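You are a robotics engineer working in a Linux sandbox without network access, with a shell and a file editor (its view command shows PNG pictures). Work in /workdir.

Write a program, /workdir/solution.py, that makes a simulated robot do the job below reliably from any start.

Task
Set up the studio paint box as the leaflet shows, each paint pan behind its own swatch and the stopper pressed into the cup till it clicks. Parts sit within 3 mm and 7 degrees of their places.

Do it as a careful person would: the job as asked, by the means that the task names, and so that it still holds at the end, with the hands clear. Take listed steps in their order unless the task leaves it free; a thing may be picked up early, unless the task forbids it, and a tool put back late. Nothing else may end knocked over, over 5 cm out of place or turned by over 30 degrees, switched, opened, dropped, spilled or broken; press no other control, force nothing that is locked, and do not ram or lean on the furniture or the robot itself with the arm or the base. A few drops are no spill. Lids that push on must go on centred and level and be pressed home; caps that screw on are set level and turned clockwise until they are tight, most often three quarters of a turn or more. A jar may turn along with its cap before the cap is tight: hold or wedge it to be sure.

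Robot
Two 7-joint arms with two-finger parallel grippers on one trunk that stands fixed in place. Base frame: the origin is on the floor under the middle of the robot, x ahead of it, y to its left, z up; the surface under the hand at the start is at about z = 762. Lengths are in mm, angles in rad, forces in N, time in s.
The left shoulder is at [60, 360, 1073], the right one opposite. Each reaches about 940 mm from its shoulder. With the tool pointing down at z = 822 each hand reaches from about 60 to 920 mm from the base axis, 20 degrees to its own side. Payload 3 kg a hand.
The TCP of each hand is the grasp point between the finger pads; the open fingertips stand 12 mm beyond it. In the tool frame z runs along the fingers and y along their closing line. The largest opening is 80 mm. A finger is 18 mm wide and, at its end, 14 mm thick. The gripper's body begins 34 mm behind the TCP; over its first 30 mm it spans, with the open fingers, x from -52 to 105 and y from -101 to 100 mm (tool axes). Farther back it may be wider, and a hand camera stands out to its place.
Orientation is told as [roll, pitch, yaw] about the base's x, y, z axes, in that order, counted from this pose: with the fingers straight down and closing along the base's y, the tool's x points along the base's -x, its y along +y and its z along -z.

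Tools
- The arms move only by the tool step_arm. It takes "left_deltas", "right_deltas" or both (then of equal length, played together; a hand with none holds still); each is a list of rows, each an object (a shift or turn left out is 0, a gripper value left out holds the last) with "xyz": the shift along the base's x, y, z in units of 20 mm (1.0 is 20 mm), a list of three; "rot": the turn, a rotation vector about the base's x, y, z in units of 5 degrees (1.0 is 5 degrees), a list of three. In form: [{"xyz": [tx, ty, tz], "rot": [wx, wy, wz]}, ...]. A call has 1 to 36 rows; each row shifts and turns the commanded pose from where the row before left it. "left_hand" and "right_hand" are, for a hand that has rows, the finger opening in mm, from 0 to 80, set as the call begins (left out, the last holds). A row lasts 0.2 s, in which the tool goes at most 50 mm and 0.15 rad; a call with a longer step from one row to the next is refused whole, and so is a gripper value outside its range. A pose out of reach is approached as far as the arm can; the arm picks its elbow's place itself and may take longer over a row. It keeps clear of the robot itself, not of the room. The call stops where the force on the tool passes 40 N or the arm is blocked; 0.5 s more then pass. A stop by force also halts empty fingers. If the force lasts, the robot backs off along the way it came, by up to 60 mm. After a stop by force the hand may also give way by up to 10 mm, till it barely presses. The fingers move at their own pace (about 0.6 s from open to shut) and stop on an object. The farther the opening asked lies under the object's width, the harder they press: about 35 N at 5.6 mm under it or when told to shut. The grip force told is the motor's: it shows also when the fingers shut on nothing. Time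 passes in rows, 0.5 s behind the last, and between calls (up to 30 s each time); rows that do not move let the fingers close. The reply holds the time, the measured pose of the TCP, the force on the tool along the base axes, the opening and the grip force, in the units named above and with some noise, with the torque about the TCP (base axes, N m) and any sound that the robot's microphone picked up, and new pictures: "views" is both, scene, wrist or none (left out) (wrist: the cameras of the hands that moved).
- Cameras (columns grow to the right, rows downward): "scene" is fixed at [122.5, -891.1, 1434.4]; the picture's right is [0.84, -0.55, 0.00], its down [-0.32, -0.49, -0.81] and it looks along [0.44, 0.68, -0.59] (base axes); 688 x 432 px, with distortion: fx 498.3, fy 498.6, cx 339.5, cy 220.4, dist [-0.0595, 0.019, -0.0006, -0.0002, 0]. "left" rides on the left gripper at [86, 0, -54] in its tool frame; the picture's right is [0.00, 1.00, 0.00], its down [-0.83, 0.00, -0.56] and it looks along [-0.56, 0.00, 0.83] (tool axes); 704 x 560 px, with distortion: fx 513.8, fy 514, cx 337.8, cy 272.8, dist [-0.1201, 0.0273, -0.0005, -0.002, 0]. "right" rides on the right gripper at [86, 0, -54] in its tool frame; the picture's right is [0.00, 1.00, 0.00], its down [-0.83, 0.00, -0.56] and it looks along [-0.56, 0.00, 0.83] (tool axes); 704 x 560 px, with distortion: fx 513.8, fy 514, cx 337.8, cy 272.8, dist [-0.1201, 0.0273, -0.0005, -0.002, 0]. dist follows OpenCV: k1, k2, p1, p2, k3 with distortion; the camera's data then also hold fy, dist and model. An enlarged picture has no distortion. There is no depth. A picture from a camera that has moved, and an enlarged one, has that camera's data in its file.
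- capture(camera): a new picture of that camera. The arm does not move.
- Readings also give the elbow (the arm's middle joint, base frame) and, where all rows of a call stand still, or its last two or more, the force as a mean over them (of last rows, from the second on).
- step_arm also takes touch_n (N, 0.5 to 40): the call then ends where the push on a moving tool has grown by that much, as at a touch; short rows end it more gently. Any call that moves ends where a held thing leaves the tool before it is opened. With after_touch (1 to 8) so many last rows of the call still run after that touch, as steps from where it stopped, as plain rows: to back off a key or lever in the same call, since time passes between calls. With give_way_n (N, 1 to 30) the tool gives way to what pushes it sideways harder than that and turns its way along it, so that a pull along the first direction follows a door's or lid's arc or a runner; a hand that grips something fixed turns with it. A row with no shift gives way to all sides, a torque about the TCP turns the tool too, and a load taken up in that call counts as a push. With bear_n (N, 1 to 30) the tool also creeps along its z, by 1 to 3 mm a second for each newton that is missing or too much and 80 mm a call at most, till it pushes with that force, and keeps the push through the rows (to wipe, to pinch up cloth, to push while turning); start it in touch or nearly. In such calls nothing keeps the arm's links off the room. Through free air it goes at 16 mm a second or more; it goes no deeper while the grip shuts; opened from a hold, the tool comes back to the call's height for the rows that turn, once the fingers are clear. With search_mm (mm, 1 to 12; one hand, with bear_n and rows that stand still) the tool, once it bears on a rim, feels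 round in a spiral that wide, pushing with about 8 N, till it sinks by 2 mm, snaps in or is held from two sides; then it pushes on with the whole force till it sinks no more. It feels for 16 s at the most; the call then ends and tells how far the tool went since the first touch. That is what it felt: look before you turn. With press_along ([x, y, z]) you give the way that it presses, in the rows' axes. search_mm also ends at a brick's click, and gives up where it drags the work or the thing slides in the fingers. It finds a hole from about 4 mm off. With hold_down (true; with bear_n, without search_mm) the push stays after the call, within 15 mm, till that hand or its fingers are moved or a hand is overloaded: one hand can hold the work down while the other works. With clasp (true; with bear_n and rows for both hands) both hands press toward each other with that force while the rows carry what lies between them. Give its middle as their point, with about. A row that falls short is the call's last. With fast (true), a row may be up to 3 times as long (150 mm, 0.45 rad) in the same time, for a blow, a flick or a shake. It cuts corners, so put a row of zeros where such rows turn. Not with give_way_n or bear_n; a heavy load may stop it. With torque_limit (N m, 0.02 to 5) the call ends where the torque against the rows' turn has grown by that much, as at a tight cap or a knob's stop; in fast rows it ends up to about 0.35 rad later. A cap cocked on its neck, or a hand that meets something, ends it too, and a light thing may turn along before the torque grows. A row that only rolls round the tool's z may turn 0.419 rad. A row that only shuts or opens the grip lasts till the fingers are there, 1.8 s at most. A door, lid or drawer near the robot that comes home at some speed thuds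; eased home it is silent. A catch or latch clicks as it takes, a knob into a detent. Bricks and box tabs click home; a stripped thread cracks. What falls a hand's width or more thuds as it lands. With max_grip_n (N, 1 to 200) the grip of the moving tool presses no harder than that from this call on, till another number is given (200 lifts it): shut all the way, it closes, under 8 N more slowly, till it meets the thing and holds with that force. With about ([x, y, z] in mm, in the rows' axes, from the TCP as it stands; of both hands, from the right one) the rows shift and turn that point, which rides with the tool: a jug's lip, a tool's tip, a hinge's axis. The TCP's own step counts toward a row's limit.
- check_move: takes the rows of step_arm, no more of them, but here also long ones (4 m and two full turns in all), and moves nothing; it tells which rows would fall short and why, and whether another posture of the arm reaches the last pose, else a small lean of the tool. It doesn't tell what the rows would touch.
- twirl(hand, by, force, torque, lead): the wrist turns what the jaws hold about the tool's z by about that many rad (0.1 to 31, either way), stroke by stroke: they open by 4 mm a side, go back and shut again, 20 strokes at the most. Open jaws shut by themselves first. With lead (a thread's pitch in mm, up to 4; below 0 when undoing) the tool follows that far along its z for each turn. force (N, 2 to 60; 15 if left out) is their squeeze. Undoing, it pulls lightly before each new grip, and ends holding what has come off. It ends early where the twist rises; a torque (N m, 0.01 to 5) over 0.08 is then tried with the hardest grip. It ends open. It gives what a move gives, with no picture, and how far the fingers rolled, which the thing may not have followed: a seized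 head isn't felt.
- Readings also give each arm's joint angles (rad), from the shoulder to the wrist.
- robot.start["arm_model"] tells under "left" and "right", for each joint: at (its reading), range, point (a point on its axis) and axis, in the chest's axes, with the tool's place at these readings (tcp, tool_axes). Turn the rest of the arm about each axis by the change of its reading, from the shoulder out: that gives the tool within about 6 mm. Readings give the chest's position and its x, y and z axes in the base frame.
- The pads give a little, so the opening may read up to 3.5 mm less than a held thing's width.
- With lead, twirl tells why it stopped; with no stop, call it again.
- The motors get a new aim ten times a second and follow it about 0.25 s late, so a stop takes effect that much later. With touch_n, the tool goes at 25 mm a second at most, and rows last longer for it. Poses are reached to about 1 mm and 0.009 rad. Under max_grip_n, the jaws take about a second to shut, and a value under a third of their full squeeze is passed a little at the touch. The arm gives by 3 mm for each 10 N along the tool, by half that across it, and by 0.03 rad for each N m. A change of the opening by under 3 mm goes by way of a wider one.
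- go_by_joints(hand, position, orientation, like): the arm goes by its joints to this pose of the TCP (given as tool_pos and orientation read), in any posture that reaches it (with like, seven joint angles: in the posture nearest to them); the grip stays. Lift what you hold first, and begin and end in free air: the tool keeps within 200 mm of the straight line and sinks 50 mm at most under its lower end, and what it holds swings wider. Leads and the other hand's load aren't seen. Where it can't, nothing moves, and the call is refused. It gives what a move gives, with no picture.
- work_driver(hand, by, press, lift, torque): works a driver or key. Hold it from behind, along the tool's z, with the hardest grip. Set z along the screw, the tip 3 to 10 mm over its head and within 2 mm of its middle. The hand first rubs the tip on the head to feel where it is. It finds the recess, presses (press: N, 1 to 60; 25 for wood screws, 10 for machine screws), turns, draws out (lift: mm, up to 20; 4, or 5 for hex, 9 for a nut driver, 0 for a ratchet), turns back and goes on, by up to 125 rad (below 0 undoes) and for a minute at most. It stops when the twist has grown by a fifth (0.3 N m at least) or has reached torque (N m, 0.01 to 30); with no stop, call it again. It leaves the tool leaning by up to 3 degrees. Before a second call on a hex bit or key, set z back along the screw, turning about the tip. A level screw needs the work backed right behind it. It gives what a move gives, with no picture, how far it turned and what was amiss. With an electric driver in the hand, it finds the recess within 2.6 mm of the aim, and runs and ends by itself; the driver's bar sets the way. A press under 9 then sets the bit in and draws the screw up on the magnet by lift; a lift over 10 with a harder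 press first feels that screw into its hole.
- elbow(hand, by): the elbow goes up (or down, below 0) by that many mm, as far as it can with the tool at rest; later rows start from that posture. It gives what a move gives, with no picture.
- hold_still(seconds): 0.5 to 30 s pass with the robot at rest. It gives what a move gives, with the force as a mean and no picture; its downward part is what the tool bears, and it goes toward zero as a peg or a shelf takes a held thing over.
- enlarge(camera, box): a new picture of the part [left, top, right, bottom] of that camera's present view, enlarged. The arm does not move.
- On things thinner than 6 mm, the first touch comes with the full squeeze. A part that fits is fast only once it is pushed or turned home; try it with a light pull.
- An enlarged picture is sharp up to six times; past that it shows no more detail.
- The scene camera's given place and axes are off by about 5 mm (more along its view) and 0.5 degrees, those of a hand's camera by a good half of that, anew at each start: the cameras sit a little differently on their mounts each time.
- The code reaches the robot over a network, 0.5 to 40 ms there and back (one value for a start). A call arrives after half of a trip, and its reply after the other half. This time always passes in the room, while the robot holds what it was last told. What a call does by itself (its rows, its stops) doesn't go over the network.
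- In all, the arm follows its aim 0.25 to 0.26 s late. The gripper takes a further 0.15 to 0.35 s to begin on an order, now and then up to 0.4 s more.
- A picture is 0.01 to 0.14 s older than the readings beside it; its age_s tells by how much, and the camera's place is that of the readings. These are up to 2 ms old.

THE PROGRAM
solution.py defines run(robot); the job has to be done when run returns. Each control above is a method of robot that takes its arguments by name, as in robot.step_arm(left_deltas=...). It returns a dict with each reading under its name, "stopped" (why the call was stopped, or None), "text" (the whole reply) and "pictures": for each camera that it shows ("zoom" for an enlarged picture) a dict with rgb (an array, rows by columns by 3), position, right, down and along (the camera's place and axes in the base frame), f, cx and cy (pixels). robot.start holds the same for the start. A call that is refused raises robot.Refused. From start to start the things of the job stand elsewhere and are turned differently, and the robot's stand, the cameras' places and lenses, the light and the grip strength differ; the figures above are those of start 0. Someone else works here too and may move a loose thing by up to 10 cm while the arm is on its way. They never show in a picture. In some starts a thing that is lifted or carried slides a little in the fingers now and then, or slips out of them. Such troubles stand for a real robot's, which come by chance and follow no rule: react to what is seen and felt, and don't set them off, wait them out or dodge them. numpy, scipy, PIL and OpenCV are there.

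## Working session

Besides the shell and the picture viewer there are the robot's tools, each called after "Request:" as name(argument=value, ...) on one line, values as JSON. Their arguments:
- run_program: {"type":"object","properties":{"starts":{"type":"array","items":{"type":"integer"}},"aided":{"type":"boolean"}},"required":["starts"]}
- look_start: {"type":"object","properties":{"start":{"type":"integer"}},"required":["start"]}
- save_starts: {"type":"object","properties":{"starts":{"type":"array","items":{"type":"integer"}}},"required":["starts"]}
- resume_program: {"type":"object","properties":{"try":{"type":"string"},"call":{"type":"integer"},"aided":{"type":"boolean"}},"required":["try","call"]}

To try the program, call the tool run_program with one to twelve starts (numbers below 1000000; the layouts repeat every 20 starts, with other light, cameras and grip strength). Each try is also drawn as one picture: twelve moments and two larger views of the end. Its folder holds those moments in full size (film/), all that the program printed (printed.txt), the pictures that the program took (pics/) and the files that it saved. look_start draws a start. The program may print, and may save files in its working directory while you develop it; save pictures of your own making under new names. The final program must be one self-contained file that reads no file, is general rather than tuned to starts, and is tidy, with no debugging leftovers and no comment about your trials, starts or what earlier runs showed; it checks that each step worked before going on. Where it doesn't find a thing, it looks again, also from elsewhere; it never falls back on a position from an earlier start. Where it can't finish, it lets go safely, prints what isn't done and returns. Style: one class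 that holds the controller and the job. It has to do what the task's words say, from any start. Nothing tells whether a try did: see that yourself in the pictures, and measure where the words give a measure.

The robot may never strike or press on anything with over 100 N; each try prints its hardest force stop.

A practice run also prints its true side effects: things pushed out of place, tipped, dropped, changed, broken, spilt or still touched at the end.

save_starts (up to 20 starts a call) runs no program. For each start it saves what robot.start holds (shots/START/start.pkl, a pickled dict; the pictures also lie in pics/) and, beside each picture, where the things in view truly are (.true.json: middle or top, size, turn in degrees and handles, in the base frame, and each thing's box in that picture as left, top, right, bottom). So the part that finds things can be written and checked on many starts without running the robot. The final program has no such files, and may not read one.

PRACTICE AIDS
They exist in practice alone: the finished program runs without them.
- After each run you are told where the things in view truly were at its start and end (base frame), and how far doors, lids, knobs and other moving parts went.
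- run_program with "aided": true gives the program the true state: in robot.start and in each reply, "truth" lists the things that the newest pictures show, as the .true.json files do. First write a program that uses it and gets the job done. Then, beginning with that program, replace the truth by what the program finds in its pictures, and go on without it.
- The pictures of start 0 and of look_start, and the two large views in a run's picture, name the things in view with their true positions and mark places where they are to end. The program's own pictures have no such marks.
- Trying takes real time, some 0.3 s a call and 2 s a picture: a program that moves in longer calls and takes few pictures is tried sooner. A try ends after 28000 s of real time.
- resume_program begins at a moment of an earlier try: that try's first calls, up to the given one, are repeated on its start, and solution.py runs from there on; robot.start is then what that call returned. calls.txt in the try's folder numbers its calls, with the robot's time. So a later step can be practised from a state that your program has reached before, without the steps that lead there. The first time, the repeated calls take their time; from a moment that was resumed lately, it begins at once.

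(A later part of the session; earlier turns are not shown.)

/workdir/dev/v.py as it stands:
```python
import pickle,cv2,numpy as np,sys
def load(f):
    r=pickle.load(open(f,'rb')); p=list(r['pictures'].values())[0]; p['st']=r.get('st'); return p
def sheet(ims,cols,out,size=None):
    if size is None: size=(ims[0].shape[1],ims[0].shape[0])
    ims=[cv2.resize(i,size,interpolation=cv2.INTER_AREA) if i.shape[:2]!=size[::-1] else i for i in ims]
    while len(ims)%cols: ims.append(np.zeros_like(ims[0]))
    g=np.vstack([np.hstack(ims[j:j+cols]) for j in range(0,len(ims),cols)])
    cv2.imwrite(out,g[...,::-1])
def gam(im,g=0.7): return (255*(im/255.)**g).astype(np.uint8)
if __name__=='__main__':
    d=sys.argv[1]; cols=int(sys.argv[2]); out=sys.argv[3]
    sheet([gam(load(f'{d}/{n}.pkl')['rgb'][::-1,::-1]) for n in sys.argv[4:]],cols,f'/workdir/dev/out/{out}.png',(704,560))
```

```bash
cd /workdir; cat src/vis.py dev/dbg.py dev/drop.py
```

```text
# ---------------------------------------------------------------- vision
# A view is a picture with its camera. An edge's contrast is 1 where it gets whiter outward,
# -1 where it gets darker outward and 0 where above all the hue changes.

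def camera_of(shot):
    eye = pose(shot["position"])
    eye[:3, :3] = Rotation.from_matrix(np.transpose([shot["right"], shot["down"], shot["along"]])).as_matrix()
    return Record(rgb=cv2.GaussianBlur(shot["rgb"].astype(np.float32), (0, 0), 0.7), eye=eye,
                  focal=np.array([shot["f"], shot.get("fy", shot["f"])]), centre=np.array([shot["cx"], shot["cy"]]),
                  dist=np.array(shot.get("dist", np.zeros(5)), float))


def project(view, points, eye=None):
    """Pixel places of points of the base frame."""
    q = apply(inv(view.eye if eye is None else eye), points)
    depth = np.maximum(q[..., 2], 1.0)
    x, y = (q[..., 0] / depth).clip(-1.5, 1.5), (q[..., 1] / depth).clip(-1.5, 1.5)
    k1, k2, p1, p2, k3 = view.dist
    r = x * x + y * y
    gain = 1 + r * (k1 + r * (k2 + r * k3))
    return np.stack([x * gain + 2 * p1 * x * y + p2 * (r + 2 * x * x),
                     y * gain + 2 * p2 * x * y + p1 * (r + 2 * y * y)], -1) * view.focal + view.centre


def sample(image, uv):
    values = cv2.remap(image, uv.reshape(-1, *uv.shape[-2:]).astype(np.float32), None, cv2.INTER_LINEAR,
                       borderMode=cv2.BORDER_REPLICATE)
    return values.reshape(uv.shape[:-1] + image.shape[2:])


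def in_sight(view, uv):
    return ((uv > 5) & (uv < np.array(view.rgb.shape[1::-1]) - 6)).all(-1)


def visible(view, points, others=()):
    return in_sight(view, project(view, points)) & ~hidden(points, view.eye[:3, 3], view.fingers + list(others), 0.3)


def colours_at(view, points):
    return sample(view.rgb, project(view, points))


def colour_at(view, points):
    return np.median(colours_at(view, points), 0)


def colour_gap(a, b, brightness=0.3):
    """How unlike colours are in hue and, with some weight, in brightness."""
    a, b = a + 4, b + 4
    top_a, top_b = a.max(-1, keepdims=True), b.max(-1, keepdims=True)
    return np.hypot(norm(a / top_a - b / top_b, axis=-1), brightness * np.log(top_a / top_b)[..., 0])


def shows_seam(view, T, points, along):
    """Whether a thin dark line runs along a good part of some level loop."""
    offsets = np.arange(-1, 1.01, 0.05)[:, None] * np.cross(along, (0, 0, 1))[:, None]
    profile = colours_at(view, apply(T, points[:, None] + offsets)).mean(2)
    dip = (np.minimum(profile[:, :-12], profile[:, 12:]) - profile[:, 6:-6]).max(1)
    return np.mean(dip > 0.015 * profile.mean(1)) > 0.2


def level_grid(centre, span, grain):
    ticks = np.arange(-span, span, grain)
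    return np.dstack([*np.meshgrid(ticks, ticks), np.zeros((len(ticks),) * 2)]) + centre


def responses(view, grid, outlines, usable=1.0):
    """For each flat outline, how well the picture's edges run along it round each point of a level grid."""
    uv, grain = project(view, grid), grid[0, 1, 0] - grid[0, 0, 0]
    blur = 0.4 * grain * view.focal[0] / norm(grid.mean((0, 1)) - view.eye[:3, 3])
    plan = sample(cv2.GaussianBlur(view.rgb, (0, 0), blur), uv)
    slope = (cv2.Sobel(plan, -1, 1, 0) + 1j * cv2.Sobel(plan, -1, 0, 1)) / 8
    field = (slope ** 2).mean(2) / ((abs(slope) ** 2).mean(2) + 2.0 ** 2) * in_sight(view, uv) * usable
    fields = [cv2.GaussianBlur(part.astype(np.float32), (0, 0), 0.6) for part in (field.real, field.imag)]
    for points, along in outlines:
        cells = np.rint(points[:, :2] / grain).astype(int)
        half = abs(cells).max()
        kernel = np.zeros((2 * half + 1,) * 2, complex)
        np.add.at(kernel, tuple(cells.T[::-1] + half), np.exp(2j * np.arctan2(-along[:, 0], along[:, 1])) / len(cells))
        yield sum(cv2.filter2D(f, -1, k, borderType=cv2.BORDER_CONSTANT)
                  for f, k in zip(fields, (kernel.real, kernel.imag)))


def on_level(points, eye, z):
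    """Where the lines of sight through some points meet a level."""
    return eye + (points - eye) * (z - eye[2]) / (points - eye)[..., 2:]


def sightings(shape, view, level, count):
    """Upright poses, standing at the given level, at which the top of a shape matches the picture best."""
    eye, ray = view.eye[:3, 3], view.eye[:3, 2]
    centre = on_level(eye + ray, eye, level + shape.outline[0][0, 2])
    grid = level_grid(centre, 0.85 * norm(centre - eye), shape.grain)
    outlines = [[apply(pose(yaw=yaw), column) for column in shape.outline[:2]] for yaw in shape.yaws]
    best, best_yaw = np.zeros((2, *grid.shape[:2]))
    for yaw, score in zip(shape.yaws, responses(view, grid, outlines)):
        best_yaw[score > best], best = yaw, np.maximum(best, score)
    j, i = np.nonzero((best == cv2.dilate(best, np.ones((9, 9)))) & (best > 0.2))
    return [Record(pose=pose((*grid[j[k], i[k], :2], level), best_yaw[j[k], i[k]]), score=best[j[k], i[k]])
            for k in np.argsort(-best[j, i])[:count]]


def tumbled_sightings(shape, view, grid, usable, bonus, count):
    """Poses, any way up and with their middle on a level grid, at which a shape matches the picture best."""
    eye, centre = view.eye[:3, 3], grid.mean((0, 1))
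    poses = [pose(centre, yaw) @ attitude @ inv(pose(shape.middle))
             for attitude, yaw in product(shape.attitudes, range(0, 360, 15))]
    outlines = []
    for T in poses:
        points, along, _, _ = own_edges(shape, T, view)
        here, ahead = (on_level(apply(T, points + by * along), eye, centre[2]) for by in (0, 0.1))
        outlines.append((here - centre, ahead - here))
    found = []
    for T, score in zip(poses, responses(view, grid, outlines, usable)):
        merit = score + bonus
        found.append((merit.max(), pose(grid.reshape(-1, 3)[merit.argmax()] - centre) @ T))
    return [T for _, T in sorted(found, key=lambda pair: -pair[0])[:count]]


def brightest_outline(shape, view, places, yaws):
    """Of some poses, the one at which a shape's marks have white within and dark without."""
    points, along, _ = (column[::10] for column in shape.marks)
    outward = np.cross(along, shape.solids[0].planes[heights(points, shape.solids[0]).min(0).argmax(), :3])
    white = cv2.GaussianBlur(view.rgb.min(2), (0, 0), 1.5)
    best = []
    for yaw in yaws:
        inner, outer = (project(view, places[:, None] + apply(pose(yaw=yaw), points + side * outward))
                        for side in (-3, 3))
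        score = (np.tanh((sample(white, inner) - sample(white, outer)) / 25) * in_sight(view, outer)).mean(1)
        best.append((score.max(), yaw, score.argmax()))
    _, yaw, k = max(best)
    return pose(places[k], yaw)


def own_edges(shape, T, view):
    """The edge points that a shape turns to the eye, in its own frame, their directions, contrasts and share."""
    edges = [shape.marks] if shape.marks else []
    for s in shape.solids if shape.silhouette is not None else []:
        q = apply(inv(view.eye) @ T, s.points)
        outermost = cv2.convexHull((q[:, :2] / q[:, 2:]).astype(np.float32), None, True, False)[:, 0]
        edges.append(marks((s.points[outermost], shape.silhouette)))
    points, along, contrast = (np.concatenate(column) for column in zip(*edges))
    keep = ~hidden(points, apply(inv(T), view.eye[:3, 3]), shape.solids, -0.25)
    return points[keep], along[keep], contrast[keep], keep.mean()


def model_edges(shape, T, view, others):
    """Those of a shape's own edges that nothing else hides."""
    points, along, contrast, share = own_edges(shape, T, view)
    keep = visible(view, apply(T, points), others)
    return points[keep], along[keep], contrast[keep], share * keep.mean()


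def find_edges(shape, T, view, others, reach):
    """For each visible edge point of a shape, the picture's best edge within reach mm of it."""
    points, along, contrast, share = model_edges(shape, T, view, others)
    if len(points) < 30:
        return None
    uv = project(view, apply(T, points))
    tangent = project(view, apply(T, points + 0.1 * along)) - uv
    tangent /= norm(tangent, axis=1, keepdims=True) + 1e-9
    normal = np.c_[-tangent[:, 1], tangent[:, 0]]
    scale = view.focal[0] / np.median(apply(inv(view.eye) @ T, points)[:, 2])
    span = max(reach * scale, 1.5)
    s = np.arange(-np.ceil(span) - 2, np.ceil(span) + 2.1, 0.5)
    line = uv[:, None] + s[:, None] * normal[:, None]
    profile = np.mean([sample(view.rgb, line + k * tangent[:, None]) for k in (-1.5, 0, 1.5)], 0)
    slope, s = profile[:, 4:] - profile[:, :-4], s[2:-2]
    white = profile.min(2)
    strength = np.where(contrast[:, None] == 0, np.hypot(3 * slope.std(2), 0.4 * slope.mean(2)),
                        contrast[:, None] * (white[:, 4:] - white[:, :-4]))
    peak = (strength[:, 1:-1] >= strength[:, :-2]) & (strength[:, 1:-1] > strength[:, 2:])
    merit = np.sqrt(strength[:, 1:-1].clip(0)) * peak * np.exp(-0.5 * (s[1:-1] / span) ** 2)
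    row, k = np.arange(len(uv)), merit.argmax(1) + 1
    before, top, after = (strength[row, k + i] for i in (-1, 0, 1))
    offset = s[k] + (0.25 * (before - after) / np.minimum(before - 2 * top + after, -1e-6)).clip(-0.5, 0.5)
    weight = (merit.max(1) > 0) * ((top - 2.0) / 8.0).clip(0, 1)
    return Record(points=points, uv=uv + offset[:, None] * normal, normal=normal, weight=weight,
                  scale=scale, share=share)


def misfit(edges, T, view, eye=None):
    """How far, in mm, the shape's edge points lie from the edges found for them."""
    return ((project(view, apply(T, edges.points), eye) - edges.uv) * edges.normal).sum(1) / edges.scale


def solve(residual, weight, spread, soft, x):
    """Robust least squares; each unknown is expected within its spread of 0."""
    spread = np.asarray(spread, float)
    r = residual(x)
    J = np.array([(residual(x + step) - r) * 1e3 for step in np.diag(spread) * 1e-3]).T
    y = np.zeros(len(x))
    for _ in range(6):
        w = weight / (1 + ((r + J @ y) / soft) ** 2) / 0.5 ** 2
        y = np.linalg.solve(J.T @ (J * w[:, None]) + np.eye(len(x)), -J.T @ (w * r) - x / spread)
    return x + y * spread


def refine(shape, guess, view, others=(), reaches=(4, 2.5, 1.5, 1, 0.7, 0.6), freedom=1.0):
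    """Fit a shape to the edges in a picture: its pose, the share of its edges in sight, and of those that agree."""
    x, spread = np.zeros(6), np.multiply(shape.spread, freedom)
    for reach in reaches:
        edges = find_edges(shape, guess @ nudge(x), view, others, reach)
        if edges is None:
            return Record(pose=guess, share=0.0, score=0.0)
        x = solve(lambda x: misfit(edges, guess @ nudge(x), view), edges.weight, spread, reach / 3, x)
    T = guess @ nudge(x)
    agree = (edges.weight > 0.1) & (abs(misfit(edges, T, view)) < max(0.35, 1.2 / edges.scale))
    return Record(pose=T, share=edges.share, score=agree.mean())


# ================= development wrapper =================
import time, pickle, traceback, builtins
np.set_printoptions(suppress=True, linewidth=200, precision=1)
LOG = open('log.txt', 'w', buffering=1)
def log(*a): builtins.print(*a, file=LOG)
def print(*a):
    log(*a)
    if not str(a[0]).startswith('Trying'): builtins.print(*a)
_refine = refine
NAMES = {id(v): k for k, v in dict(BOX=BOX, LEAFLET=LEAFLET, PAN=PAN, WHITE_PAN=WHITE_PAN, DISH=DISH, CUP=CUP, STOPPER=STOPPER, BRUSH=BRUSH).items()}
NAMES.update({id(s.tumbled): NAMES[id(s)] + '.tumbled' for s in SHAPES if s.tumbled})
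def P(T): return '(%.1f %.1f %.1f y%.1f t%.1f)' % (*T[:3, 3], heading(T), angle(T[:3, 2], (0, 0, 1)))
def refine(shape, guess, view, *a, **k):
    f = _refine(shape, guess, view, *a, **k)
    if hasattr(view, 'log'): view.log.append((NAMES[id(shape)], guess, f.pose, f.score, f.share))
    return f
class Counter:
    def __init__(s, robot): s._r = robot; s.n = 0; s.truth = []; s.start = robot.start; s.Refused = robot.Refused
    def __getattr__(s, k):
        f = getattr(s._r, k)
        def g(**kw):
            s.n += 1
            r = f(**kw)
            if r.get('truth'): s.truth = r['truth']
            return r
        return g
class Dev(PaintBoxJob):
    def __init__(s, robot):
        s.ul = []; s.views = []; s.t0 = time.time(); super().__init__(Counter(robot))
    def say(s, *a): log('[%d t%.0f r%.0f]' % (s.robot.n, s.reply['time'], time.time() - s.t0), *a)
    def step(s, rows, opening=None, **o):
        try: return super().step(rows, opening, **o)
        finally:
            r = s.reply; extra = r.get('heard') or ''
            if (r['stopped'] and 'as much as was asked' not in r['stopped']) or extra or 'bear_n' in o:
                s.say('   step:', (r['stopped'] or '')[:70], extra, P(s.tool @ DOWN), r[s.arm.name + '_contact_force'], s.opening)
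    def picture(s, of=None):
        v = super().picture(of); v.log = []; s.last = v
        v.meta = dict(n=s.robot.n, arm=s.arm.name, zoom=of is not None, eye=v.eye, mounted=v.mounted, tool=s.tool, opening=s.opening, log=v.log, box=s.box, drift=s.arm.drift, white=s.arm.white,
                      parts={p.name: p.pose for p in s.parts}, tints=dict(s.arm.tints), leaflet=s.leaflet, table=s.table, best=[])
        s.views.append(v.meta)
        return v
    def best(s):
        l = max(s.last.log, key=lambda l: l[3], default=None)
        return 'none' if l is None else 'fit %s s%.2f v%.2f n%d moved %s' % (P(l[2]), l[3], l[4], len(s.last.log), gap(l[1], l[2])[:3])
    def see_box(s, v):
        b = s.box; ok = super().see_box(v); s.say('  box', s.arm.name, ok, s.best()); return ok
    def find_leaflet(s):
        try: super().find_leaflet()
        finally: s.say('leaflet', s.best())
    def calibrate(s):
        super().calibrate(); s.say('calibrated', s.arm.name, s.arm.fix[:3, 3].round(2).tolist(), gap(pose(), s.arm.fix)[3:] * 1e3, P(s.box), 'white', s.arm.white)
    def unlikeness(s, part, colours, brightness=0.3):
        u = super().unlikeness(part, colours, brightness); s.ul.append((round(float(np.mean(u)), 2), part.name.split()[0])); return u
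    def recognise(s, shape, guess, others):
        s.ul = []; f = super().recognise(shape, guess, others); v = s.last
        s.say('  see', NAMES[id(shape)], f.part and f.part.name, P(f.pose), 's%.2f/%.2f v%.2f' % (v.log[0][3], v.log[1][3], v.log[0][4]), gap(guess, f.pose)[:3], sorted(s.ul)[:2]); return f
    def fit_tumbled(s, part, view, centre, span, *a):
        k = len(view.log); f = super().fit_tumbled(part, view, centre, span, *a)
        view.meta['best'].append((part.name, centre, span, f and f.pose))
        s.say('  tumbled', part.name, 'pic', view.meta['n'], centre[:2], span, f and '%s s%.2f m%.2f v%.2f' % (P(f.pose), f.score, f.merit, f.share), 'top %.2f' % max([l[3] for l in view.log[k:]], default=0), s.true(part, f)); return f
    def true(s, part, f):
        things = s.robot.truth['things'] if isinstance(s.robot.truth, dict) else s.robot.truth
        t = [t for t in things if part.name.split()[0] in t['name'] and ('pan' in t['name']) == ('pan' in part.name) and not (part.name == 'cup' and 'stopper' in t['name'])]
        if not t: return ''
        return 'TRUE %s t%s %s' % (t[0]['centre'], t[0].get('tilt'), '' if f is None else apply(f.pose, part.shape.tumbled.middle) - t[0]['centre'])
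    def measure_in_fingers(s, part):
        h = part.hold
        try: super().measure_in_fingers(part)
        finally: s.say('  in fingers', s.best(), 'slid', apply(part.hold @ inv(h), (0, 0, 8)) - (0, 0, 8), np.degrees(gap(h, part.hold)[3:]), 'w', s.opening)
    def scan(s, view):
        s.say('scan', s.arm.name, P(s.tool @ DOWN)); super().scan(view); s.say('  missing', [p.name for p in s.parts if p.pose is None])
    def plan(s, part, *a, **k):
        t = time.time(); p = super().plan(part, *a, **k)
        s.say('  plan', part.name, None if p is None else '%s w%d open %d/%d cost %.1f pick %s put %s %s' % (p.pick.arm.name, p.pick.grip.width, p.pick.opening, p.put.opening, p.cost, P(p.pick.tool @ DOWN), P(p.put.tool @ DOWN), 'RELAY t%.0f' % tilt(p.spot) if p.spot is not None else ''), '%.1fs' % (time.time() - t)); return p
    def set_fingers(s, opening):
        f = s.reply[s.arm.name + '_contact_force']; super().set_fingers(opening)
        if opening == 0: s.say('  shut', s.opening, P(s.tool @ DOWN), f, s.reply[s.arm.name + '_contact_force'])
    def lower(s, part, T):
        r = super().lower(part, T); s.say('  lowered', part.name, 'short %.1f' % r, gap(T, part.pose)[:2], s.reply['stopped'] is not None, s.reply[s.arm.name + '_contact_force']); return r
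    def let_go(s, opening):
        if tilt(s.tool @ DOWN) > 20: s.say('  let go', P(s.load.pose), P(s.tool @ DOWN), s.reply[s.arm.name + '_joint angles'])
        super().let_go(opening)
    def settle(s, goal, within):
        n = s.robot.n
        try: super().settle(goal, within)
        finally:
            e = gap(s.tool, goal)
            if s.robot.n - n > 3: s.say('  settle', s.robot.n - n, e[:3], np.degrees(e[3:]))
    def sits_right(s, part):
        ok = super().sits_right(part); s.say('  SEAT', part.name, ok, apply(inv(s.box), part.pose[:3, 3]) - part.seat[:3, 3]); return ok
    def bring_home(s, part):
        s.say('==', part.name)
        if STOP == part.name: raise Mishap('dev stop')
        super().bring_home(part)
def run(robot):
    job = Dev(robot)
    try: job.run()
    except Exception: print(traceback.format_exc())
    job.say('end'); pickle.dump(job.views, open('views.pkl', 'wb'))
# practice only: lets parts go on the way, to exercise the recovery
ROUGH, SHARE = 0.6, 0.55
Base = Dev
class Dev(Base):
    def __init__(s, robot):
        super().__init__(robot); s.rng = np.random.default_rng(int(abs(sum(robot.start['right_tool_pos']) * 1000) + time.time()) % 2**31); s.dropped = set(); s.aims = 0
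    def check_box(s, part, turn):
        if part.name in s.dropped or s.rng.random() > (SHARE if 'pan' in part.name and 'white' not in part.name else 1):
            s.dropped.add(part.name); return super().check_box(part, turn)
        s.dropped.add(part.name)
        goal = s.aloft(part, s.box @ part.seat @ turn, 20)
        poses = [s.tool] + s.path([goal], 30)
        k = int(s.rng.integers(len(poses) // 3, len(poses))); rough = s.rng.random() < ROUGH and part.shape is not BRUSH
        here = poses[k]; d = (poses[min(k + 1, len(poses) - 1)][:3, 3] - here[:3, 3])
        if rough:
            tilted = raised(here, s.rng.uniform(10, 30)) @ pose(pitch=s.rng.uniform(30, 45))
            if s.strain(s.arm, tilted) < np.inf: here = tilted
            else: here = raised(here, 25)
        s.travel(here)
        s.load = None; s.say('DROP', part.name, 'rough' if rough else 'plain', P(part.pose), d)
        s.step([{'xyz': (d / 20).tolist()}] * 3, min(80, part.width + 25))
        part.pose = s.tool @ part.hold; s.aims = 0
        s.lose(part, 'was dropped')
    def aim(s, *a, **k):
        s.aims += 1
        if s.dropped and s.aims > 5 and any(p.pose is None for p in s.parts): return False
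        return super().aim(*a, **k)
    def transfer(s, *a, **k):
        s.aims = 0; return super().transfer(*a, **k)
    def bring_home(s, part):
        try: super().bring_home(part)
        except Mishap as e:
            print('GIVEN UP', e); s.parts = [p for p in s.parts if p is not part]
            if part.pose is not None: s.ghosts = getattr(s, 'ghosts', []) + moved(part.shape.solids, part.pose)
    def known_parts(s, *but): return super().known_parts(*but) + getattr(s, 'ghosts', [])
```

```bash
cd /workdir; for s in 12 11; do echo "=== $s"; grep -n -E "DROP|Trying|GIVEN|== |missing" runs/009_start$s/log.txt | cut -c1-170 | head -90; done
```

```text
=== 12
32:[48 t67 r155]   missing ['yellow pan', 'purple pan', 'green pan', 'brown pan', 'dish', 'cup', 'stopper']
41:[58 t79 r184]   missing []
42:[58 t79 r184] == yellow pan
47:[67 t102 r207] DROP yellow pan plain (598.5 -190.3 812.5 y1.6 t1.1) [ 1.8 28.1  0.1]
48:Trying again: the yellow pan was dropped
53:[74 t107 r230]   missing ['yellow pan']
58:Trying again: the yellow pan is not where it was
63:[83 t163 r416]   missing ['yellow pan']
68:Trying again: the yellow pan is not where it was
73:[91 t205 r522]   missing ['yellow pan']
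85:[110 t274 r709]   missing []
98:[141 t316 r799] == orange pan
103:[149 t329 r823] DROP orange pan rough (578.9 -74.5 830.7 y-0.5 t36.4) [  6.2 -25.6   0.1]
104:Trying again: the orange pan was dropped
109:[156 t335 r858]   missing ['orange pan']
122:[176 t408 r1087]   missing []
132:[194 t439 r1143] == red pan
137:[204 t453 r1173] DROP red pan rough (613.7 -158.6 834.8 y0.6 t39.9) [ -2.9 -26.7   0.1]
138:Trying again: the red pan was dropped
143:[210 t458 r1202]   missing ['red pan']
153:[226 t517 r1358]   missing []
163:[246 t550 r1420] == pink pan
168:Trying again: the hand does not come to its place
173:Trying again: the hand does not come to its place
178:Trying again: the hand does not come to its place
183:Trying again: the hand does not come to its place
188:Trying again: the hand does not come to its place
193:Trying again: the hand does not come to its place
198:Trying again: the hand does not come to its place
203:Trying again: the hand does not come to its place
208:Trying again: the hand does not come to its place
213:Trying again: the hand does not come to its place
218:Trying again: the hand does not come to its place
223:Trying again: the hand does not come to its place
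224:GIVEN UP the pink pan cannot be put in its place
225:[337 t646 r1616] == purple pan
238:[365 t683 r1700] == blue pan
243:Trying again: the hand does not come to its place
248:Trying again: the hand does not come to its place
253:Trying again: the hand does not come to its place
258:Trying again: the hand does not come to its place
263:Trying again: the hand does not come to its place
268:Trying again: the hand does not come to its place
273:Trying again: the hand does not come to its place
278:Trying again: the hand does not come to its place
283:Trying again: the hand does not come to its place
288:Trying again: the hand does not come to its place
293:Trying again: the hand does not come to its place
298:Trying again: the hand does not come to its place
299:GIVEN UP the blue pan cannot be put in its place
300:[460 t779 r1884] == teal pan
311:[482 t807 r1947] == green pan
316:[490 t823 r1973] DROP green pan rough (541.4 -211.6 836.7 y1.2 t43.5) [-1.4 29.5  0. ]
317:Trying again: the green pan was dropped
322:[496 t828 r2002]   missing ['green pan']
345:[531 t928 r2252] == beige pan
350:[540 t942 r2275] DROP beige pan plain (581.5 -91.6 812.0 y2.5 t0.3) [-10.7 -26.7  -0.1]
351:Trying again: the beige pan was dropped
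354:[545 t947 r2302]   missing []
364:[562 t978 r2347] == brown pan
375:[585 t1007 r2403] == black pan
380:[594 t1021 r2427] DROP black pan plain (552.7 -49.8 811.9 y1.5 t0.2) [ -1.4 -30.    0. ]
381:Trying again: the black pan was dropped
384:[599 t1027 r2455]   missing []
395:[619 t1060 r2502] == white pan
400:Trying again: the hand does not come to its place
405:Trying again: the hand does not come to its place
410:Trying again: the hand does not come to its place
415:Trying again: the hand does not come to its place
420:Trying again: the hand does not come to its place
425:Trying again: the hand does not come to its place
430:Trying again: the hand does not come to its place
435:Trying again: the hand does not come to its place
440:Trying again: the hand does not come to its place
445:Trying again: the hand does not come to its place
450:Trying again: the hand does not come to its place
455:Trying again: the hand does not come to its place
456:GIVEN UP the white pan cannot be put in its place
457:[715 t1156 r2669] == dish
463:[727 t1173 r2696] DROP dish rough (594.0 -400.6 834.9 y-93.7 t34.6) [-21.4  17.3   0.2]
464:Trying again: the dish was dropped
467:[731 t1176 r2713]   missing []
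477:[748 t1206 r2775] == cup
482:[755 t1219 r2798] DROP cup rough (591.8 -370.1 848.9 y45.6 t44.2) [0. 0. 0.]
483:Trying again: the cup was dropped
486:[759 t1224 r2812]   missing []
497:[780 t1255 r2878] == stopper
502:[790 t1269 r2900] DROP stopper rough (626.3 -525.4 842.7 y34.9 t36.5) [-4.9 28.3  1.8]
503:Trying again: the stopper was dropped
506:[794 t1273 r2915]   missing ['stopper']
=== 11
32:[48 t68 r153]   missing ['yellow pan', 'purple pan', 'green pan', 'brown pan', 'dish', 'cup', 'stopper']
41:[58 t80 r183]   missing []
42:[58 t80 r183] == yellow pan
47:[66 t98 r203] DROP yellow pan rough (610.4 -296.4 836.0 y4.4 t32.4) [ 1.8 28.7 -0. ]
48:Trying again: the yellow pan was dropped
53:[72 t101 r222]   missing ['yellow pan']
63:Trying again: no grip on the yellow pan can be settled on
71:Trying again: no grip on the yellow pan can be settled on
79:Trying again: no grip on the yellow pan can be settled on
87:Trying again: no grip on the yellow pan can be settled on
95:Trying again: no grip on the yellow pan can be settled on
103:Trying again: no grip on the yellow pan can be settled on
111:Trying again: no grip on the yellow pan can be settled on
119:Trying again: no grip on the yellow pan can be settled on
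127:Trying again: no grip on the yellow pan can be settled on
135:Trying again: no grip on the yellow pan can be settled on
143:Trying again: no grip on the yellow pan can be settled on
144:GIVEN UP the yellow pan cannot be put in its place
145:[149 t549 r1569] == orange pan
155:[166 t584 r1635] == red pan
160:[174 t599 r1665] DROP red pan plain (641.4 -186.2 814.0 y5.5 t0.9) [0. 0. 0.]
161:Trying again: the red pan was dropped
166:[181 t605 r1698]   missing ['red pan']
179:[203 t682 r1886]   missing []
190:[223 t713 r1932] == pink pan
200:[239 t738 r1980] == purple pan
210:[257 t764 r2025] == blue pan
216:Trying again: the blue pan slipped out of the fingers
219:[269 t782 r2066]   missing []
229:[287 t811 r2112] == teal pan
234:[295 t825 r2135] DROP teal pan rough (583.2 -117.8 837.8 y5.1 t32.6) [ -9.5 -23.1   0.1]
235:Trying again: the teal pan was dropped
240:[301 t830 r2164]   missing ['teal pan']
252:[319 t881 r2270]   missing ['teal pan']
257:Trying again: the teal pan is not where it was
262:[328 t916 r2390]   missing ['teal pan']
272:Trying again: no grip on the teal pan can be settled on
277:Trying again: the teal pan is not where it was
282:[348 t1008 r2659]   missing ['teal pan']
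293:[365 t1059 r2793]   missing []
303:[382 t1089 r2845] == green pan
308:[390 t1105 r2872] DROP green pan rough (582.5 -257.4 842.8 y4.1 t38.0) [-2.5 27.8  0. ]
309:Trying again: the green pan was dropped
314:[396 t1110 r2902]   missing ['green pan']
331:[427 t1176 r3041] == beige pan
336:Trying again: the hand does not come to its place
341:Trying again: the hand does not come to its place
346:Trying again: the hand does not come to its place
351:Trying again: the hand does not come to its place
356:Trying again: the hand does not come to its place
361:Trying again: the hand does not come to its place
366:Trying again: the hand does not come to its place
371:Trying again: the hand does not come to its place
376:Trying again: the hand does not come to its place
381:Trying again: the hand does not come to its place
386:Trying again: the hand does not come to its place
391:Trying again: the hand does not come to its place
392:GIVEN UP the beige pan cannot be put in its place
393:[522 t1279 r3226] == brown pan
404:[543 t1306 r3268] == black pan
410:Trying again: the black pan cannot be gripped where it lies
413:[547 t1323 r3337]   missing []
419:Trying again: the black pan cannot be gripped where it lies
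422:[550 t1337 r3401]   missing []
428:Trying again: the black pan cannot be gripped where it lies
431:[553 t1350 r3430]   missing []
437:Trying again: the black pan cannot be gripped where it lies
440:[556 t1363 r3492]   missing []
446:Trying again: the black pan cannot be gripped where it lies
449:[559 t1378 r3550]   missing []
455:Trying again: the black pan cannot be gripped where it lies
458:[562 t1392 r3597]   missing []
464:Trying again: the black pan cannot be gripped where it lies
467:[565 t1408 r3663]   missing []
473:Trying again: the black pan cannot be gripped where it lies
476:[568 t1425 r3734]   missing []
482:Trying again: the black pan cannot be gripped where it lies
485:[571 t1447 r3821]   missing []
491:Trying again: the black pan cannot be gripped where it lies
494:[574 t1468 r3897]   missing []
500:Trying again: the black pan cannot be gripped where it lies
503:[577 t1488 r3976]   missing []
509:Trying again: the black pan cannot be gripped where it lies
510:GIVEN UP the black pan cannot be put in its place
511:[577 t1488 r4007] == white pan
516:[586 t1526 r4052] DROP white pan plain (585.9 -284.9 813.5 y5.3 t0.8) [0. 0. 0.]
517:Trying again: the white pan was dropped
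521:[592 t1532 r4074]   missing []
532:[612 t1563 r4128] == dish
539:[622 t1582 r4163] DROP dish rough (662.8 -431.5 843.8 y90.8 t41.6) [-18.9  18.5   0.1]
```

```bash
cd /workdir; sed -n 160,178p runs/009_start12/log.txt | cut -c1-220; sed -n 238,245p runs/009_start12/log.txt | cut -c1-220;  sed -n 395,402p runs/009_start12/log.txt | cut -c1-220; echo; sed -n 331,338p runs/009_start11/log.txt | cut -c1-220;  sed -n 404,414p runs/009_start11/log.txt | cut -c1-220; sed -n 53,72p runs/009_start11/log.txt | cut -c1-250
```

```text
[243 t547 r1413]   lowered red pan short 0.7 [-0.3 -0.2] True [0.3, 0.8, 0.7]
[246 t550 r1420]   see PAN red pan (605.6 -197.1 777.6 y1.4 t0.8) s1.00/1.00 v0.81 [-0.3  0.2  0.1] [(0.03, 'red'), (0.32, 'orange')]
[246 t550 r1420]   SEAT red pan True [-0.1 -0.6  0.8]
[246 t550 r1420] == pink pan
[246 t550 r1422]   plan pink pan right w38 open 50/50 cost 1.2 pick (559.5 123.6 791.4 y85.0 t0.0) put (606.5 -228.2 799.0 y91.3 t0.9)  2.9s
[248 t554 r1428]   see PAN pink pan (559.2 123.0 770.0 y174.7 t0.0) s1.00/1.00 v1.00 [-0.3 -0.6  0.3] [(0.04, 'pink'), (0.4, 'beige')]
[248 t554 r1432]   plan pink pan right w38 open 50/50 cost 1.2 pick (559.2 123.0 791.7 y84.7 t0.0) put (606.5 -228.2 799.0 y91.3 t0.9)  3.7s
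[253 t559 r1438]   settle 4 [ -8.1  49.2 -36.2] [-0.   0.  -1.1]
Trying again: the hand does not come to its place
[254 t560 r1441]   plan pink pan right w38 open 50/50 cost 1.2 pick (559.2 123.0 791.7 y84.7 t0.0) put (606.5 -228.2 799.0 y91.3 t0.9)  2.1s
[256 t562 r1446]   see PAN pink pan (559.2 123.0 769.9 y174.8 t0.1) s1.00/1.00 v1.00 [ 0.  -0.  -0.2] [(0.04, 'pink'), (0.4, 'beige')]
[256 t562 r1448]   plan pink pan right w38 open 50/50 cost 1.2 pick (559.2 123.0 791.6 y84.8 t0.0) put (606.5 -228.2 799.0 y91.3 t0.9)  2.0s
[261 t567 r1454]   settle 4 [ -8.6  48.9 -40.3] [-0.  0. -1.]
Trying again: the hand does not come to its place
[262 t568 r1458]   plan pink pan right w38 open 50/50 cost 1.2 pick (559.2 123.0 791.6 y84.8 t0.0) put (606.5 -228.2 799.0 y91.3 t0.9)  2.4s
[264 t570 r1462]   see PAN pink pan (559.4 123.4 769.9 y174.8 t0.1) s1.00/1.00 v1.00 [0.1 0.4 0.1] [(0.04, 'pink'), (0.4, 'beige')]
[264 t570 r1464]   plan pink pan right w38 open 50/50 cost 1.2 pick (559.4 123.4 791.6 y84.8 t0.0) put (606.5 -228.2 799.0 y91.3 t0.9)  2.3s
[269 t575 r1469]   settle 4 [ -7.4  46.7 -39.1] [-0.5  0.  -0.5]
Trying again: the hand does not come to its place
[365 t683 r1700] == blue pan
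[365 t683 r1702]   plan blue pan right w38 open 50/50 cost 1.4 pick (625.6 69.5 791.4 y87.0 t0.0) put (607.8 -290.2 799.1 y91.3 t1.3)  1.2s
[367 t687 r1710]   see PAN blue pan (625.0 69.4 770.0 y176.7 t0.0) s1.00/1.00 v1.00 [-0.5 -0.1  0.3] [(0.05, 'blue'), (0.39, 'purple')]
[367 t687 r1712]   plan blue pan right w38 open 50/50 cost 1.4 pick (625.0 69.4 791.7 y86.7 t0.0) put (607.8 -290.2 799.1 y91.3 t1.3)  2.2s
[372 t692 r1718]   settle 4 [  1.   23.  -33.7] [0.  0.  4.8]
Trying again: the hand does not come to its place
[373 t693 r1722]   plan blue pan right w38 open 50/50 cost 1.4 pick (625.0 69.4 791.7 y86.7 t0.0) put (607.8 -290.2 799.1 y91.3 t1.3)  2.1s
[375 t695 r1726]   see PAN blue pan (625.2 69.7 770.0 y176.8 t0.1) s1.00/1.00 v1.00 [0.1 0.3 0. ] [(0.05, 'blue'), (0.39, 'purple')]
[619 t1060 r2502] == white pan
[620 t1062 r2504]   plan white pan right w38 open 50/50 cost 1.7 pick (625.5 123.5 791.9 y91.1 t0.0) put (544.1 -291.9 797.8 y91.3 t1.0)  1.0s
[622 t1065 r2510]   see WHITE_PAN white pan (625.2 123.0 770.2 y0.9 t0.0) s0.96/0.94 v1.00 [-0.3 -0.5 -0. ] [(0.03, 'white'), (0.44, 'beige')]
[622 t1065 r2512]   plan white pan right w38 open 50/50 cost 1.7 pick (625.2 123.0 791.9 y90.9 t0.0) put (544.1 -291.9 797.8 y91.3 t1.0)  2.2s
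[627 t1071 r2519]   settle 4 [ 11.8  69.9 -34.7] [-0.3  0.2  0.3]
Trying again: the hand does not come to its place
[628 t1072 r2523]   plan white pan right w38 open 50/50 cost 1.7 pick (625.2 123.0 791.9 y90.9 t0.0) put (544.1 -291.9 797.8 y91.3 t1.0)  2.7s
[630 t1074 r2527]   see WHITE_PAN white pan (625.3 123.2 770.2 y0.9 t0.0) s0.94/0.92 v1.00 [ 0.1  0.3 -0.1] [(0.04, 'white'), (0.43, 'beige')]

[427 t1176 r3041] == beige pan
[427 t1176 r3043]   plan beige pan right w38 open 50/50 cost 1.5 pick (675.2 15.9 792.0 y94.1 t0.0) put (576.6 -192.1 798.0 y95.4 t1.0)  2.2s
[429 t1180 r3049]   see PAN beige pan (674.9 15.6 769.9 y3.6 t0.0) s1.00/1.00 v1.00 [-0.3 -0.2 -0.3] [(0.04, 'beige'), (0.33, 'yellow')]
[429 t1180 r3052]   plan beige pan right w38 open 50/50 cost 1.5 pick (674.9 15.6 791.6 y93.6 t0.0) put (576.6 -192.1 798.0 y95.4 t1.0)  2.8s
[434 t1185 r3058]   settle 4 [  0.2   3.  -10.1] [-0.1  0.1  0.2]
Trying again: the hand does not come to its place
[435 t1186 r3062]   plan beige pan right w38 open 50/50 cost 1.5 pick (674.9 15.6 791.6 y93.6 t0.0) put (576.6 -192.1 798.0 y95.4 t1.0)  3.0s
[437 t1188 r3066]   see PAN beige pan (675.1 15.8 770.0 y3.6 t0.0) s1.00/1.00 v1.00 [0.2 0.1 0.1] [(0.05, 'beige'), (0.33, 'yellow')]
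[543 t1306 r3268] == black pan
[543 t1306 r3275]   plan black pan None 6.9s
[543 t1306 r3284]   plan black pan None 8.4s
[543 t1306 r3291]   plan black pan None 7.3s
[543 t1306 r3296]   plan black pan None 4.9s
[543 t1306 r3302]   plan black pan None 5.9s
Trying again: the black pan cannot be gripped where it lies
[546 t1323 r3319] scan left (589.8 77.8 1010.1 y-28.1 t19.1)
[547 t1323 r3337]   see PAN black pan (609.2 69.4 769.7 y2.1 t0.0) s1.00/1.00 v1.00 [-0.7 -0.2 -1.4] [(0.08, 'black'), (0.85, 'brown')]
[547 t1323 r3337]   missing []
[547 t1323 r3344]   plan black pan None 6.8s
[72 t101 r222]   missing ['yellow pan']
[72 t101 r232]   tumbled yellow pan pic 69 [ 615.8 -212.1] 52 (551.5 -252.0 796.0 y159.3 t134.7) s0.80 m0.75 v0.60 top 0.85 TRUE [558.0, -254.0, 792.0] t179 [-1.1 -1.  -2.1]
[73 t101 r246]   tumbled yellow pan pic 73 [ 556.9 -255. ] 10 (556.6 -253.9 802.8 y155.5 t173.4) s0.99 m0.92 v0.68 top 0.99 TRUE [558.0, -254.0, 792.0] t179 [-0.5 -0.2  2.2]
[73 t101 r252]   plan yellow pan right w38 open 50/50 cost 29.0 pick (553.4 -260.0 806.0 y69.4 t31.4) put (484.5 -204.2 783.4 y95.9 t45.0) RELAY t105 6.0s
[75 t125 r282]   tumbled yellow pan pic 75 [ 557.5 -254.2] 10 (557.1 -254.7 800.6 y155.5 t178.4) s0.94 m0.80 v0.64 top 0.94 TRUE [558.0, -254.0, 792.0] t179 [-0.7 -0.6 -0. ]
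[75 t125 r288]   plan yellow pan right w38 open 50/50 cost 28.9 pick (561.1 -245.9 802.0 y64.9 t43.5) put (485.7 -204.9 785.5 y35.9 t30.0) RELAY t105 5.7s
[77 t140 r318]   tumbled yellow pan pic 77 [ 557.3 -254.6] 10 (557.7 -253.8 801.1 y155.4 t178.5) s0.99 m0.92 v0.71 top 0.99 TRUE [558.0, -254.0, 792.0] t179 [-0.1  0.1  0.5]
[77 t140 r328]   plan yellow pan right w38 open 50/50 cost 28.7 pick (554.8 -260.0 804.5 y66.2 t29.7) put (484.5 -204.2 783.4 y95.9 t45.0) RELAY t105 10.1s
[79 t154 r355]   tumbled yellow pan pic 79 [ 557.9 -253.9] 10 (557.5 -254.4 800.4 y-24.5 t178.4) s0.97 m0.83 v0.55 top 0.97 TRUE [558.0, -254.0, 792.0] t179 [-0.3 -0.3 -0.2]
[79 t154 r359]   plan yellow pan right w38 open 50/50 cost 28.9 pick (561.5 -245.6 801.8 y64.8 t43.6) put (485.7 -204.9 785.5 y35.9 t30.0) RELAY t105 3.6s
Trying again: no grip on the yellow pan can be settled on
[80 t167 r385]   plan yellow pan right w38 open 50/50 cost 28.9 pick (561.5 -245.6 801.8 y64.8 t43.6) put (485.7 -204.9 785.5 y35.9 t30.0) RELAY t105 13.1s
[82 t173 r409]   tumbled yellow pan pic 82 [ 557.7 -254.3] 10 (557.4 -253.7 800.9 y-24.7 t178.5) s0.98 m0.89 v0.71 top 0.98 TRUE [558.0, -254.0, 792.0] t179 [-0.4  0.1  0.2]
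[82 t173 r415]   plan yellow pan right w38 open 50/50 cost 28.6 pick (554.4 -259.9 804.3 y66.2 t29.7) put (484.5 -204.2 783.4 y95.9 t45.0) RELAY t105 6.6s
[84 t187 r444]   tumbled yellow pan pic 84 [ 557.6 -253.9] 10 (557.1 -254.4 800.5 y155.5 t178.4) s0.96 m0.80 v0.55 top 0.96 TRUE [558.0, -254.0, 792.0] t179 [-0.7 -0.3 -0.2]
[84 t187 r453]   plan yellow pan right w38 open 50/50 cost 28.9 pick (561.1 -245.6 801.9 y64.8 t43.6) put (485.7 -204.9 785.5 y35.9 t30.0) RELAY t105 8.5s
[86 t202 r478]   tumbled yellow pan pic 86 [ 557.3 -254.3] 10 (557.9 -253.9 800.9 y155.4 t178.2) s1.00 m0.89 v0.71 top 1.00 TRUE [558.0, -254.0, 792.0] t179 [ 0.1 -0.1  0.3]
[86 t202 r485]   plan yellow pan right w38 open 50/50 cost 28.6 pick (554.9 -260.1 804.3 y66.4 t29.6) put (484.5 -204.2 783.4 y95.9 t45.0) RELAY t105 7.0s
Trying again: no grip on the yellow pan can be settled on
[87 t213 r500]   plan yellow pan right w38 open 50/50 cost 28.6 pick (554.9 -260.1 804.3 y66.4 t29.6) put (484.5 -204.2 783.4 y95.9 t45.0) RELAY t105 5.3s
```

```bash
cd /workdir; for s in 3 14 6 8 9 10 11 12 15 17; do echo "=== $s"; grep -E "Trying|GIVEN|Cannot" runs/009_start$s/log.txt | grep -v dropped | sort | uniq -c | sort -rn | cut -c1-120; done
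```

```text
=== 3
     12 Trying again: the blue pan is not where it was
     12 Trying again: no grip on the teal pan can be settled on
     12 Trying again: no grip on the orange pan can be settled on
     11 Trying again: the brown pan cannot be gripped where it lies
     11 Trying again: no grip on the white pan can be settled on
      9 Trying again: the beige pan is not where it was
      8 Trying again: no grip on the black pan can be settled on
      5 Trying again: the hand does not come to its place
      4 Trying again: the black pan is not where it was
      3 Trying again: no grip on the beige pan can be settled on
      2 Trying again: there is no clear way
      2 Trying again: the pink pan is not where it was
      1 Trying again: the stopper is not where it was
      1 Trying again: the purple pan is not where it was
      1 Trying again: the pink pan is not between the fingers
      1 Trying again: the green pan is not where it was
      1 Trying again: the dish is not where it was
      1 Trying again: the cup is not where it was
      1 Trying again: the brown pan is not where it was
      1 GIVEN UP the white pan cannot be put in its place
      1 GIVEN UP the teal pan cannot be put in its place
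      1 GIVEN UP the stopper cannot be put in its place
      1 GIVEN UP the purple pan cannot be put in its place
      1 GIVEN UP the pink pan cannot be put in its place
      1 GIVEN UP the orange pan cannot be put in its place
      1 GIVEN UP the green pan cannot be put in its place
      1 GIVEN UP the dish cannot be put in its place
      1 GIVEN UP the cup cannot be put in its place
      1 GIVEN UP the brush cannot be put in its place
      1 GIVEN UP the brown pan cannot be put in its place
      1 GIVEN UP the blue pan cannot be put in its place
      1 GIVEN UP the black pan cannot be put in its place
      1 GIVEN UP the beige pan cannot be put in its place
=== 14
     12 Trying again: the hand does not come to its place
      8 Trying again: the white pan is not where it was
      8 Trying again: the beige pan is not where it was
      7 Trying again: the red pan is not where it was
      7 Trying again: the green pan is not where it was
      2 Trying again: the red pan is not between the fingers
      2 Trying again: the red pan cannot be gripped where it lies
      2 Trying again: no grip on the green pan can be settled on
      1 Trying again: the white pan is not between the fingers
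      1 Trying again: the white pan cannot be gripped where it lies
      1 Trying again: the beige pan cannot be gripped where it lies
      1 Trying again: no grip on the beige pan can be settled on
      1 GIVEN UP the white pan cannot be put in its place
      1 GIVEN UP the red pan cannot be put in its place
      1 GIVEN UP the green pan cannot be put in its place
      1 GIVEN UP the brush cannot be put in its place
      1 GIVEN UP the black pan cannot be put in its place
      1 GIVEN UP the beige pan cannot be put in its place
=== 6
     12 Trying again: the brown pan cannot be gripped where it lies
      9 Trying again: the green pan is not where it was
      4 Trying again: the hand does not come to its place
      2 Trying again: the green pan cannot be gripped where it lies
      1 Trying again: the white pan is not where it was
      1 Trying again: the white pan cannot be gripped where it lies
      1 Trying again: the purple pan is not where it was
      1 Trying again: the black pan cannot be gripped where it lies
      1 Trying again: the beige pan slipped out of the fingers
      1 Trying again: the beige pan is not where it was
      1 GIVEN UP the green pan cannot be put in its place
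      1 GIVEN UP the brush cannot be put in its place
      1 GIVEN UP the brown pan cannot be put in its place
=== 8
     10 Trying again: the green pan is not where it was
      3 Trying again: the blue pan is not where it was
      1 Trying again: the purple pan is not where it was
      1 Trying again: the green pan cannot be gripped where it lies
      1 Trying again: the blue pan slipped out of the fingers
      1 Trying again: the beige pan cannot be gripped where it lies
      1 Trying again: no grip on the blue pan can be settled on
      1 GIVEN UP the green pan cannot be put in its place
=== 9
     12 Trying again: the hand does not come to its place
     12 Trying again: no grip on the blue pan can be settled on
      7 Trying again: the purple pan is not where it was
      6 Trying again: the teal pan is not where it was
      4 Trying again: the teal pan cannot be gripped where it lies
      2 Trying again: the purple pan cannot be gripped where it lies
      1 Trying again: the teal pan is not between the fingers
      1 GIVEN UP the teal pan cannot be put in its place
      1 GIVEN UP the purple pan cannot be put in its place
      1 GIVEN UP the blue pan cannot be put in its place
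      1 GIVEN UP the beige pan cannot be put in its place
=== 10
     10 Trying again: the beige pan is not where it was
      9 Trying again: the pink pan is not where it was
      2 Trying again: the pink pan cannot be gripped where it lies
      2 Trying again: the blue pan is not where it was
      1 Trying again: the red pan is not where it was
      1 Trying again: the blue pan cannot be gripped where it lies
      1 Trying again: the beige pan cannot be gripped where it lies
      1 GIVEN UP the stopper cannot be put in its place
      1 GIVEN UP the pink pan cannot be put in its place
      1 GIVEN UP the cup cannot be put in its place
      1 GIVEN UP the brush cannot be put in its place
      1 GIVEN UP the beige pan cannot be put in its place
=== 11
     12 Trying again: the hand does not come to its place
     12 Trying again: the black pan cannot be gripped where it lies
     11 Trying again: no grip on the yellow pan can be settled on
      2 Trying again: the teal pan is not where it was
      1 Trying again: the blue pan slipped out of the fingers
      1 Trying again: no grip on the teal pan can be settled on
      1 GIVEN UP the yellow pan cannot be put in its place
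      1 GIVEN UP the black pan cannot be put in its place
      1 GIVEN UP the beige pan cannot be put in its place
=== 12
     48 Trying again: the hand does not come to its place
      2 Trying again: the yellow pan is not where it was
      1 GIVEN UP the white pan cannot be put in its place
      1 GIVEN UP the pink pan cannot be put in its place
      1 GIVEN UP the brush cannot be put in its place
      1 GIVEN UP the blue pan cannot be put in its place
=== 15
     12 Trying again: no grip on the white pan can be settled on
     11 Trying again: the cup cannot be gripped where it lies
      7 Trying again: the black pan is not where it was
      4 Trying again: the black pan is not between the fingers
      2 Trying again: the stopper is not where it was
      2 Trying again: the red pan is not where it was
      1 Trying again: the stopper cannot be reached round
      1 Trying again: the brush is not where it was
      1 Trying again: no grip on the beige pan can be settled on
      1 GIVEN UP the white pan cannot be put in its place
      1 GIVEN UP the stopper cannot be put in its place
      1 GIVEN UP the cup cannot be put in its place
      1 GIVEN UP the black pan cannot be put in its place
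=== 17
     11 Trying again: the blue pan is not where it was
     10 Trying again: the purple pan is not where it was
      6 Trying again: the orange pan is not where it was
      1 Trying again: the stopper is not where it was let go
      1 Trying again: the stopper cannot be reached round
      1 Trying again: the purple pan is not between the fingers
      1 Trying again: the cup cannot be gripped where it lies
      1 Trying again: the brush cannot be reached round
      1 GIVEN UP the stopper cannot be put in its place
      1 GIVEN UP the purple pan cannot be put in its place
      1 GIVEN UP the cup cannot be put in its place
      1 GIVEN UP the blue pan cannot be put in its place
```

```bash
cd /workdir; ls runs/009_start12 | head; sed -n 240,258p runs/009_start12/calls.txt | cut -c1-400; cat dev/t22.py; cat dev/lib.py
```

```text
calls.txt
film
film.png
log.txt
pics
printed.txt
solution.py
views.pkl
240 542.3 s step_arm
241 543.1 s step_arm
242 543.8 s step_arm
243 546.6 s step_arm
244 548.1 s step_arm
245 550.2 s step_arm
246 550.3 s enlarge
247 553.5 s step_arm
248 553.5 s enlarge
249 555.7 s step_arm
250 556.5 s step_arm
251 557.2 s step_arm
252 558.0 s step_arm
253 558.7 s step_arm
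254 559.6 s step_arm
255 561.5 s step_arm
256 561.6 s enlarge
257 563.9 s step_arm
258 564.7 s step_arm
from lib import *
class R:
    Refused=Exception
    start=pickle.load(open('/workdir/shots/3/start.pkl','rb'))
def jobat(r,n):
    j=PaintBoxJob(R); m=metas(r)[n]; j.box=m['box']; j.table=j.box[2,3]-BOX_HEIGHT
    for p in j.parts:
        p.pose=m['parts'][p.name]; p.home=p.pose is not None and distance(p.pose,j.box@p.seat)<3
    j.leaflet={'8.3':pose((769.1,-278.3,762.9),-89.8),'8.14':pose((825.2,-283,759.5),-90.1)}.get(r,j.box@pose((85,125,-25)))
    j.arm=[a for a in j.arms if a.name==m['arm']][0]; j.arm.white=m['white']
    return j
def show(j,part,**k):
    t=time.time(); p=j.plan(part,**k)
    print(part.name,Pz(part.pose),None if p is None else '%s w%d open %d/%d cost %.1f pick %s put %s %s' % (p.pick.arm.name, p.pick.grip.width, p.pick.opening, p.put.opening, p.cost, Pz(p.pick.tool @ DOWN), Pz(p.put.tool @ DOWN), 'RELAY '+Pz(p.spot) if p.spot is not None else ''), '%.1fs' % (time.time() - t)); return p
if __name__=='__main__':
    for r,n in (('8.3',304),('8.14',358),('8.5',449)):
        n=max(k for k in metas(r) if k<=n); j=jobat(r,n)
        for p in j.parts:
            if not p.home: show(j,p)
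    j=jobat('8.16',234); g=j.parts[7]
    for T in (pose((512.7,-123.3,799.3),1.6,160.6),pose((420,-100,776.7),20,0,180),pose((420,-100,772.7),20,0,90),pose((420,-100,778.7),20,90,0),pose((512.7,-123.3,779.3),1.6,-20)):
        g.pose=T; show(j,g)
    for k,Ts in ((12,[pose((420,-100,777.7),20,0,180),pose((420,-100,780.7),20,0,90)]),(13,[pose((420,-100,797.7),20,0,180),pose((420,-100,780.7),20,0,90)]),(14,[pose((420,-100,782.7),20,0,136),pose((420,-100,784.5),20,0,180)])):
        for T in Ts: j.parts[k].pose=T; g.pose=None; show(j,j.parts[k])
        j.parts[k].pose=None
import sys,time,json,pickle,glob; sys.path.insert(0,'/workdir/dev')
exec(''.join(open(f'/workdir/src/{n}.py').read() for n in ('geo','vis','shapes','job')))
from v import load,sheet,gam
np.set_printoptions(suppress=True,linewidth=200,precision=2)
def rundir(r):
    a,_,b=str(r).partition('.'); return sorted(glob.glob(f'/workdir/runs/{int(a):03d}_start'+(b or '*')))[0]
_V={}
def metas(r):
    if r not in _V: _V[r]={m['n']:m for m in pickle.load(open(rundir(r)+'/views.pkl','rb'))}
    return _V[r]
def getview(r,n):
    m=metas(r)[n]; F=sorted((f for f in glob.glob(f'{rundir(r)}/pics/*.png') if int(f.split('/')[-1].split('_')[0])>0),key=lambda f:int(f.split('/')[-1].split('_')[0])); f=F[list(metas(r)).index(n)]
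    j=json.load(open(f[:-3]+'json')); j['rgb']=cv2.imread(f)[...,::-1].copy()
    v=camera_of(j); v.raw=j['rgb']; v.eye=m['eye']; v.mounted=m['mounted']; v.fingers=moved(fingers(round(m['opening'])),m['tool']); v.m=m; return v
def around(v,but=None):
    m=v.m; S=[] if m['box'] is None else moved(BOX.solids,m['box'])
    for p in parts_in_order():
        if m['parts'][p.name] is not None and p.name!=but: S+=moved(p.shape.solids,m['parts'][p.name])
    return S
def draw(view,items,g=.7,title=''):
    im=np.ascontiguousarray(gam(view.raw,g)[::-1,::-1]); H,W=im.shape[:2]
    for it in items:
        shape,T=it[:2]
        P,_,c,_=model_edges(shape,T,view,[])
        if len(P)==0: continue
        uv=[W-1,H-1]-project(view,apply(T,P))
        for (u,v),k in zip(uv,c): cv2.circle(im,(int(round(u*16)),int(round(v*16))),12,(255,0,0) if k<=0 else (255,255,0),-1,cv2.LINE_AA,4)
        if len(it)>2: cv2.putText(im,it[2],(max(0,int(uv[:,0].min())),max(12,int(uv[:,1].min())-2)),0,.45,(0,255,255),1,cv2.LINE_AA)
    cv2.putText(im,title,(5,H-8),0,.6,(0,255,0),2,cv2.LINE_AA)
    return im
def Pz(T): return '(%.1f %.1f %.1f y%.1f t%.1f)' % (*T[:3, 3], heading(T), angle(T[:3, 2], (0, 0, 1)))
```

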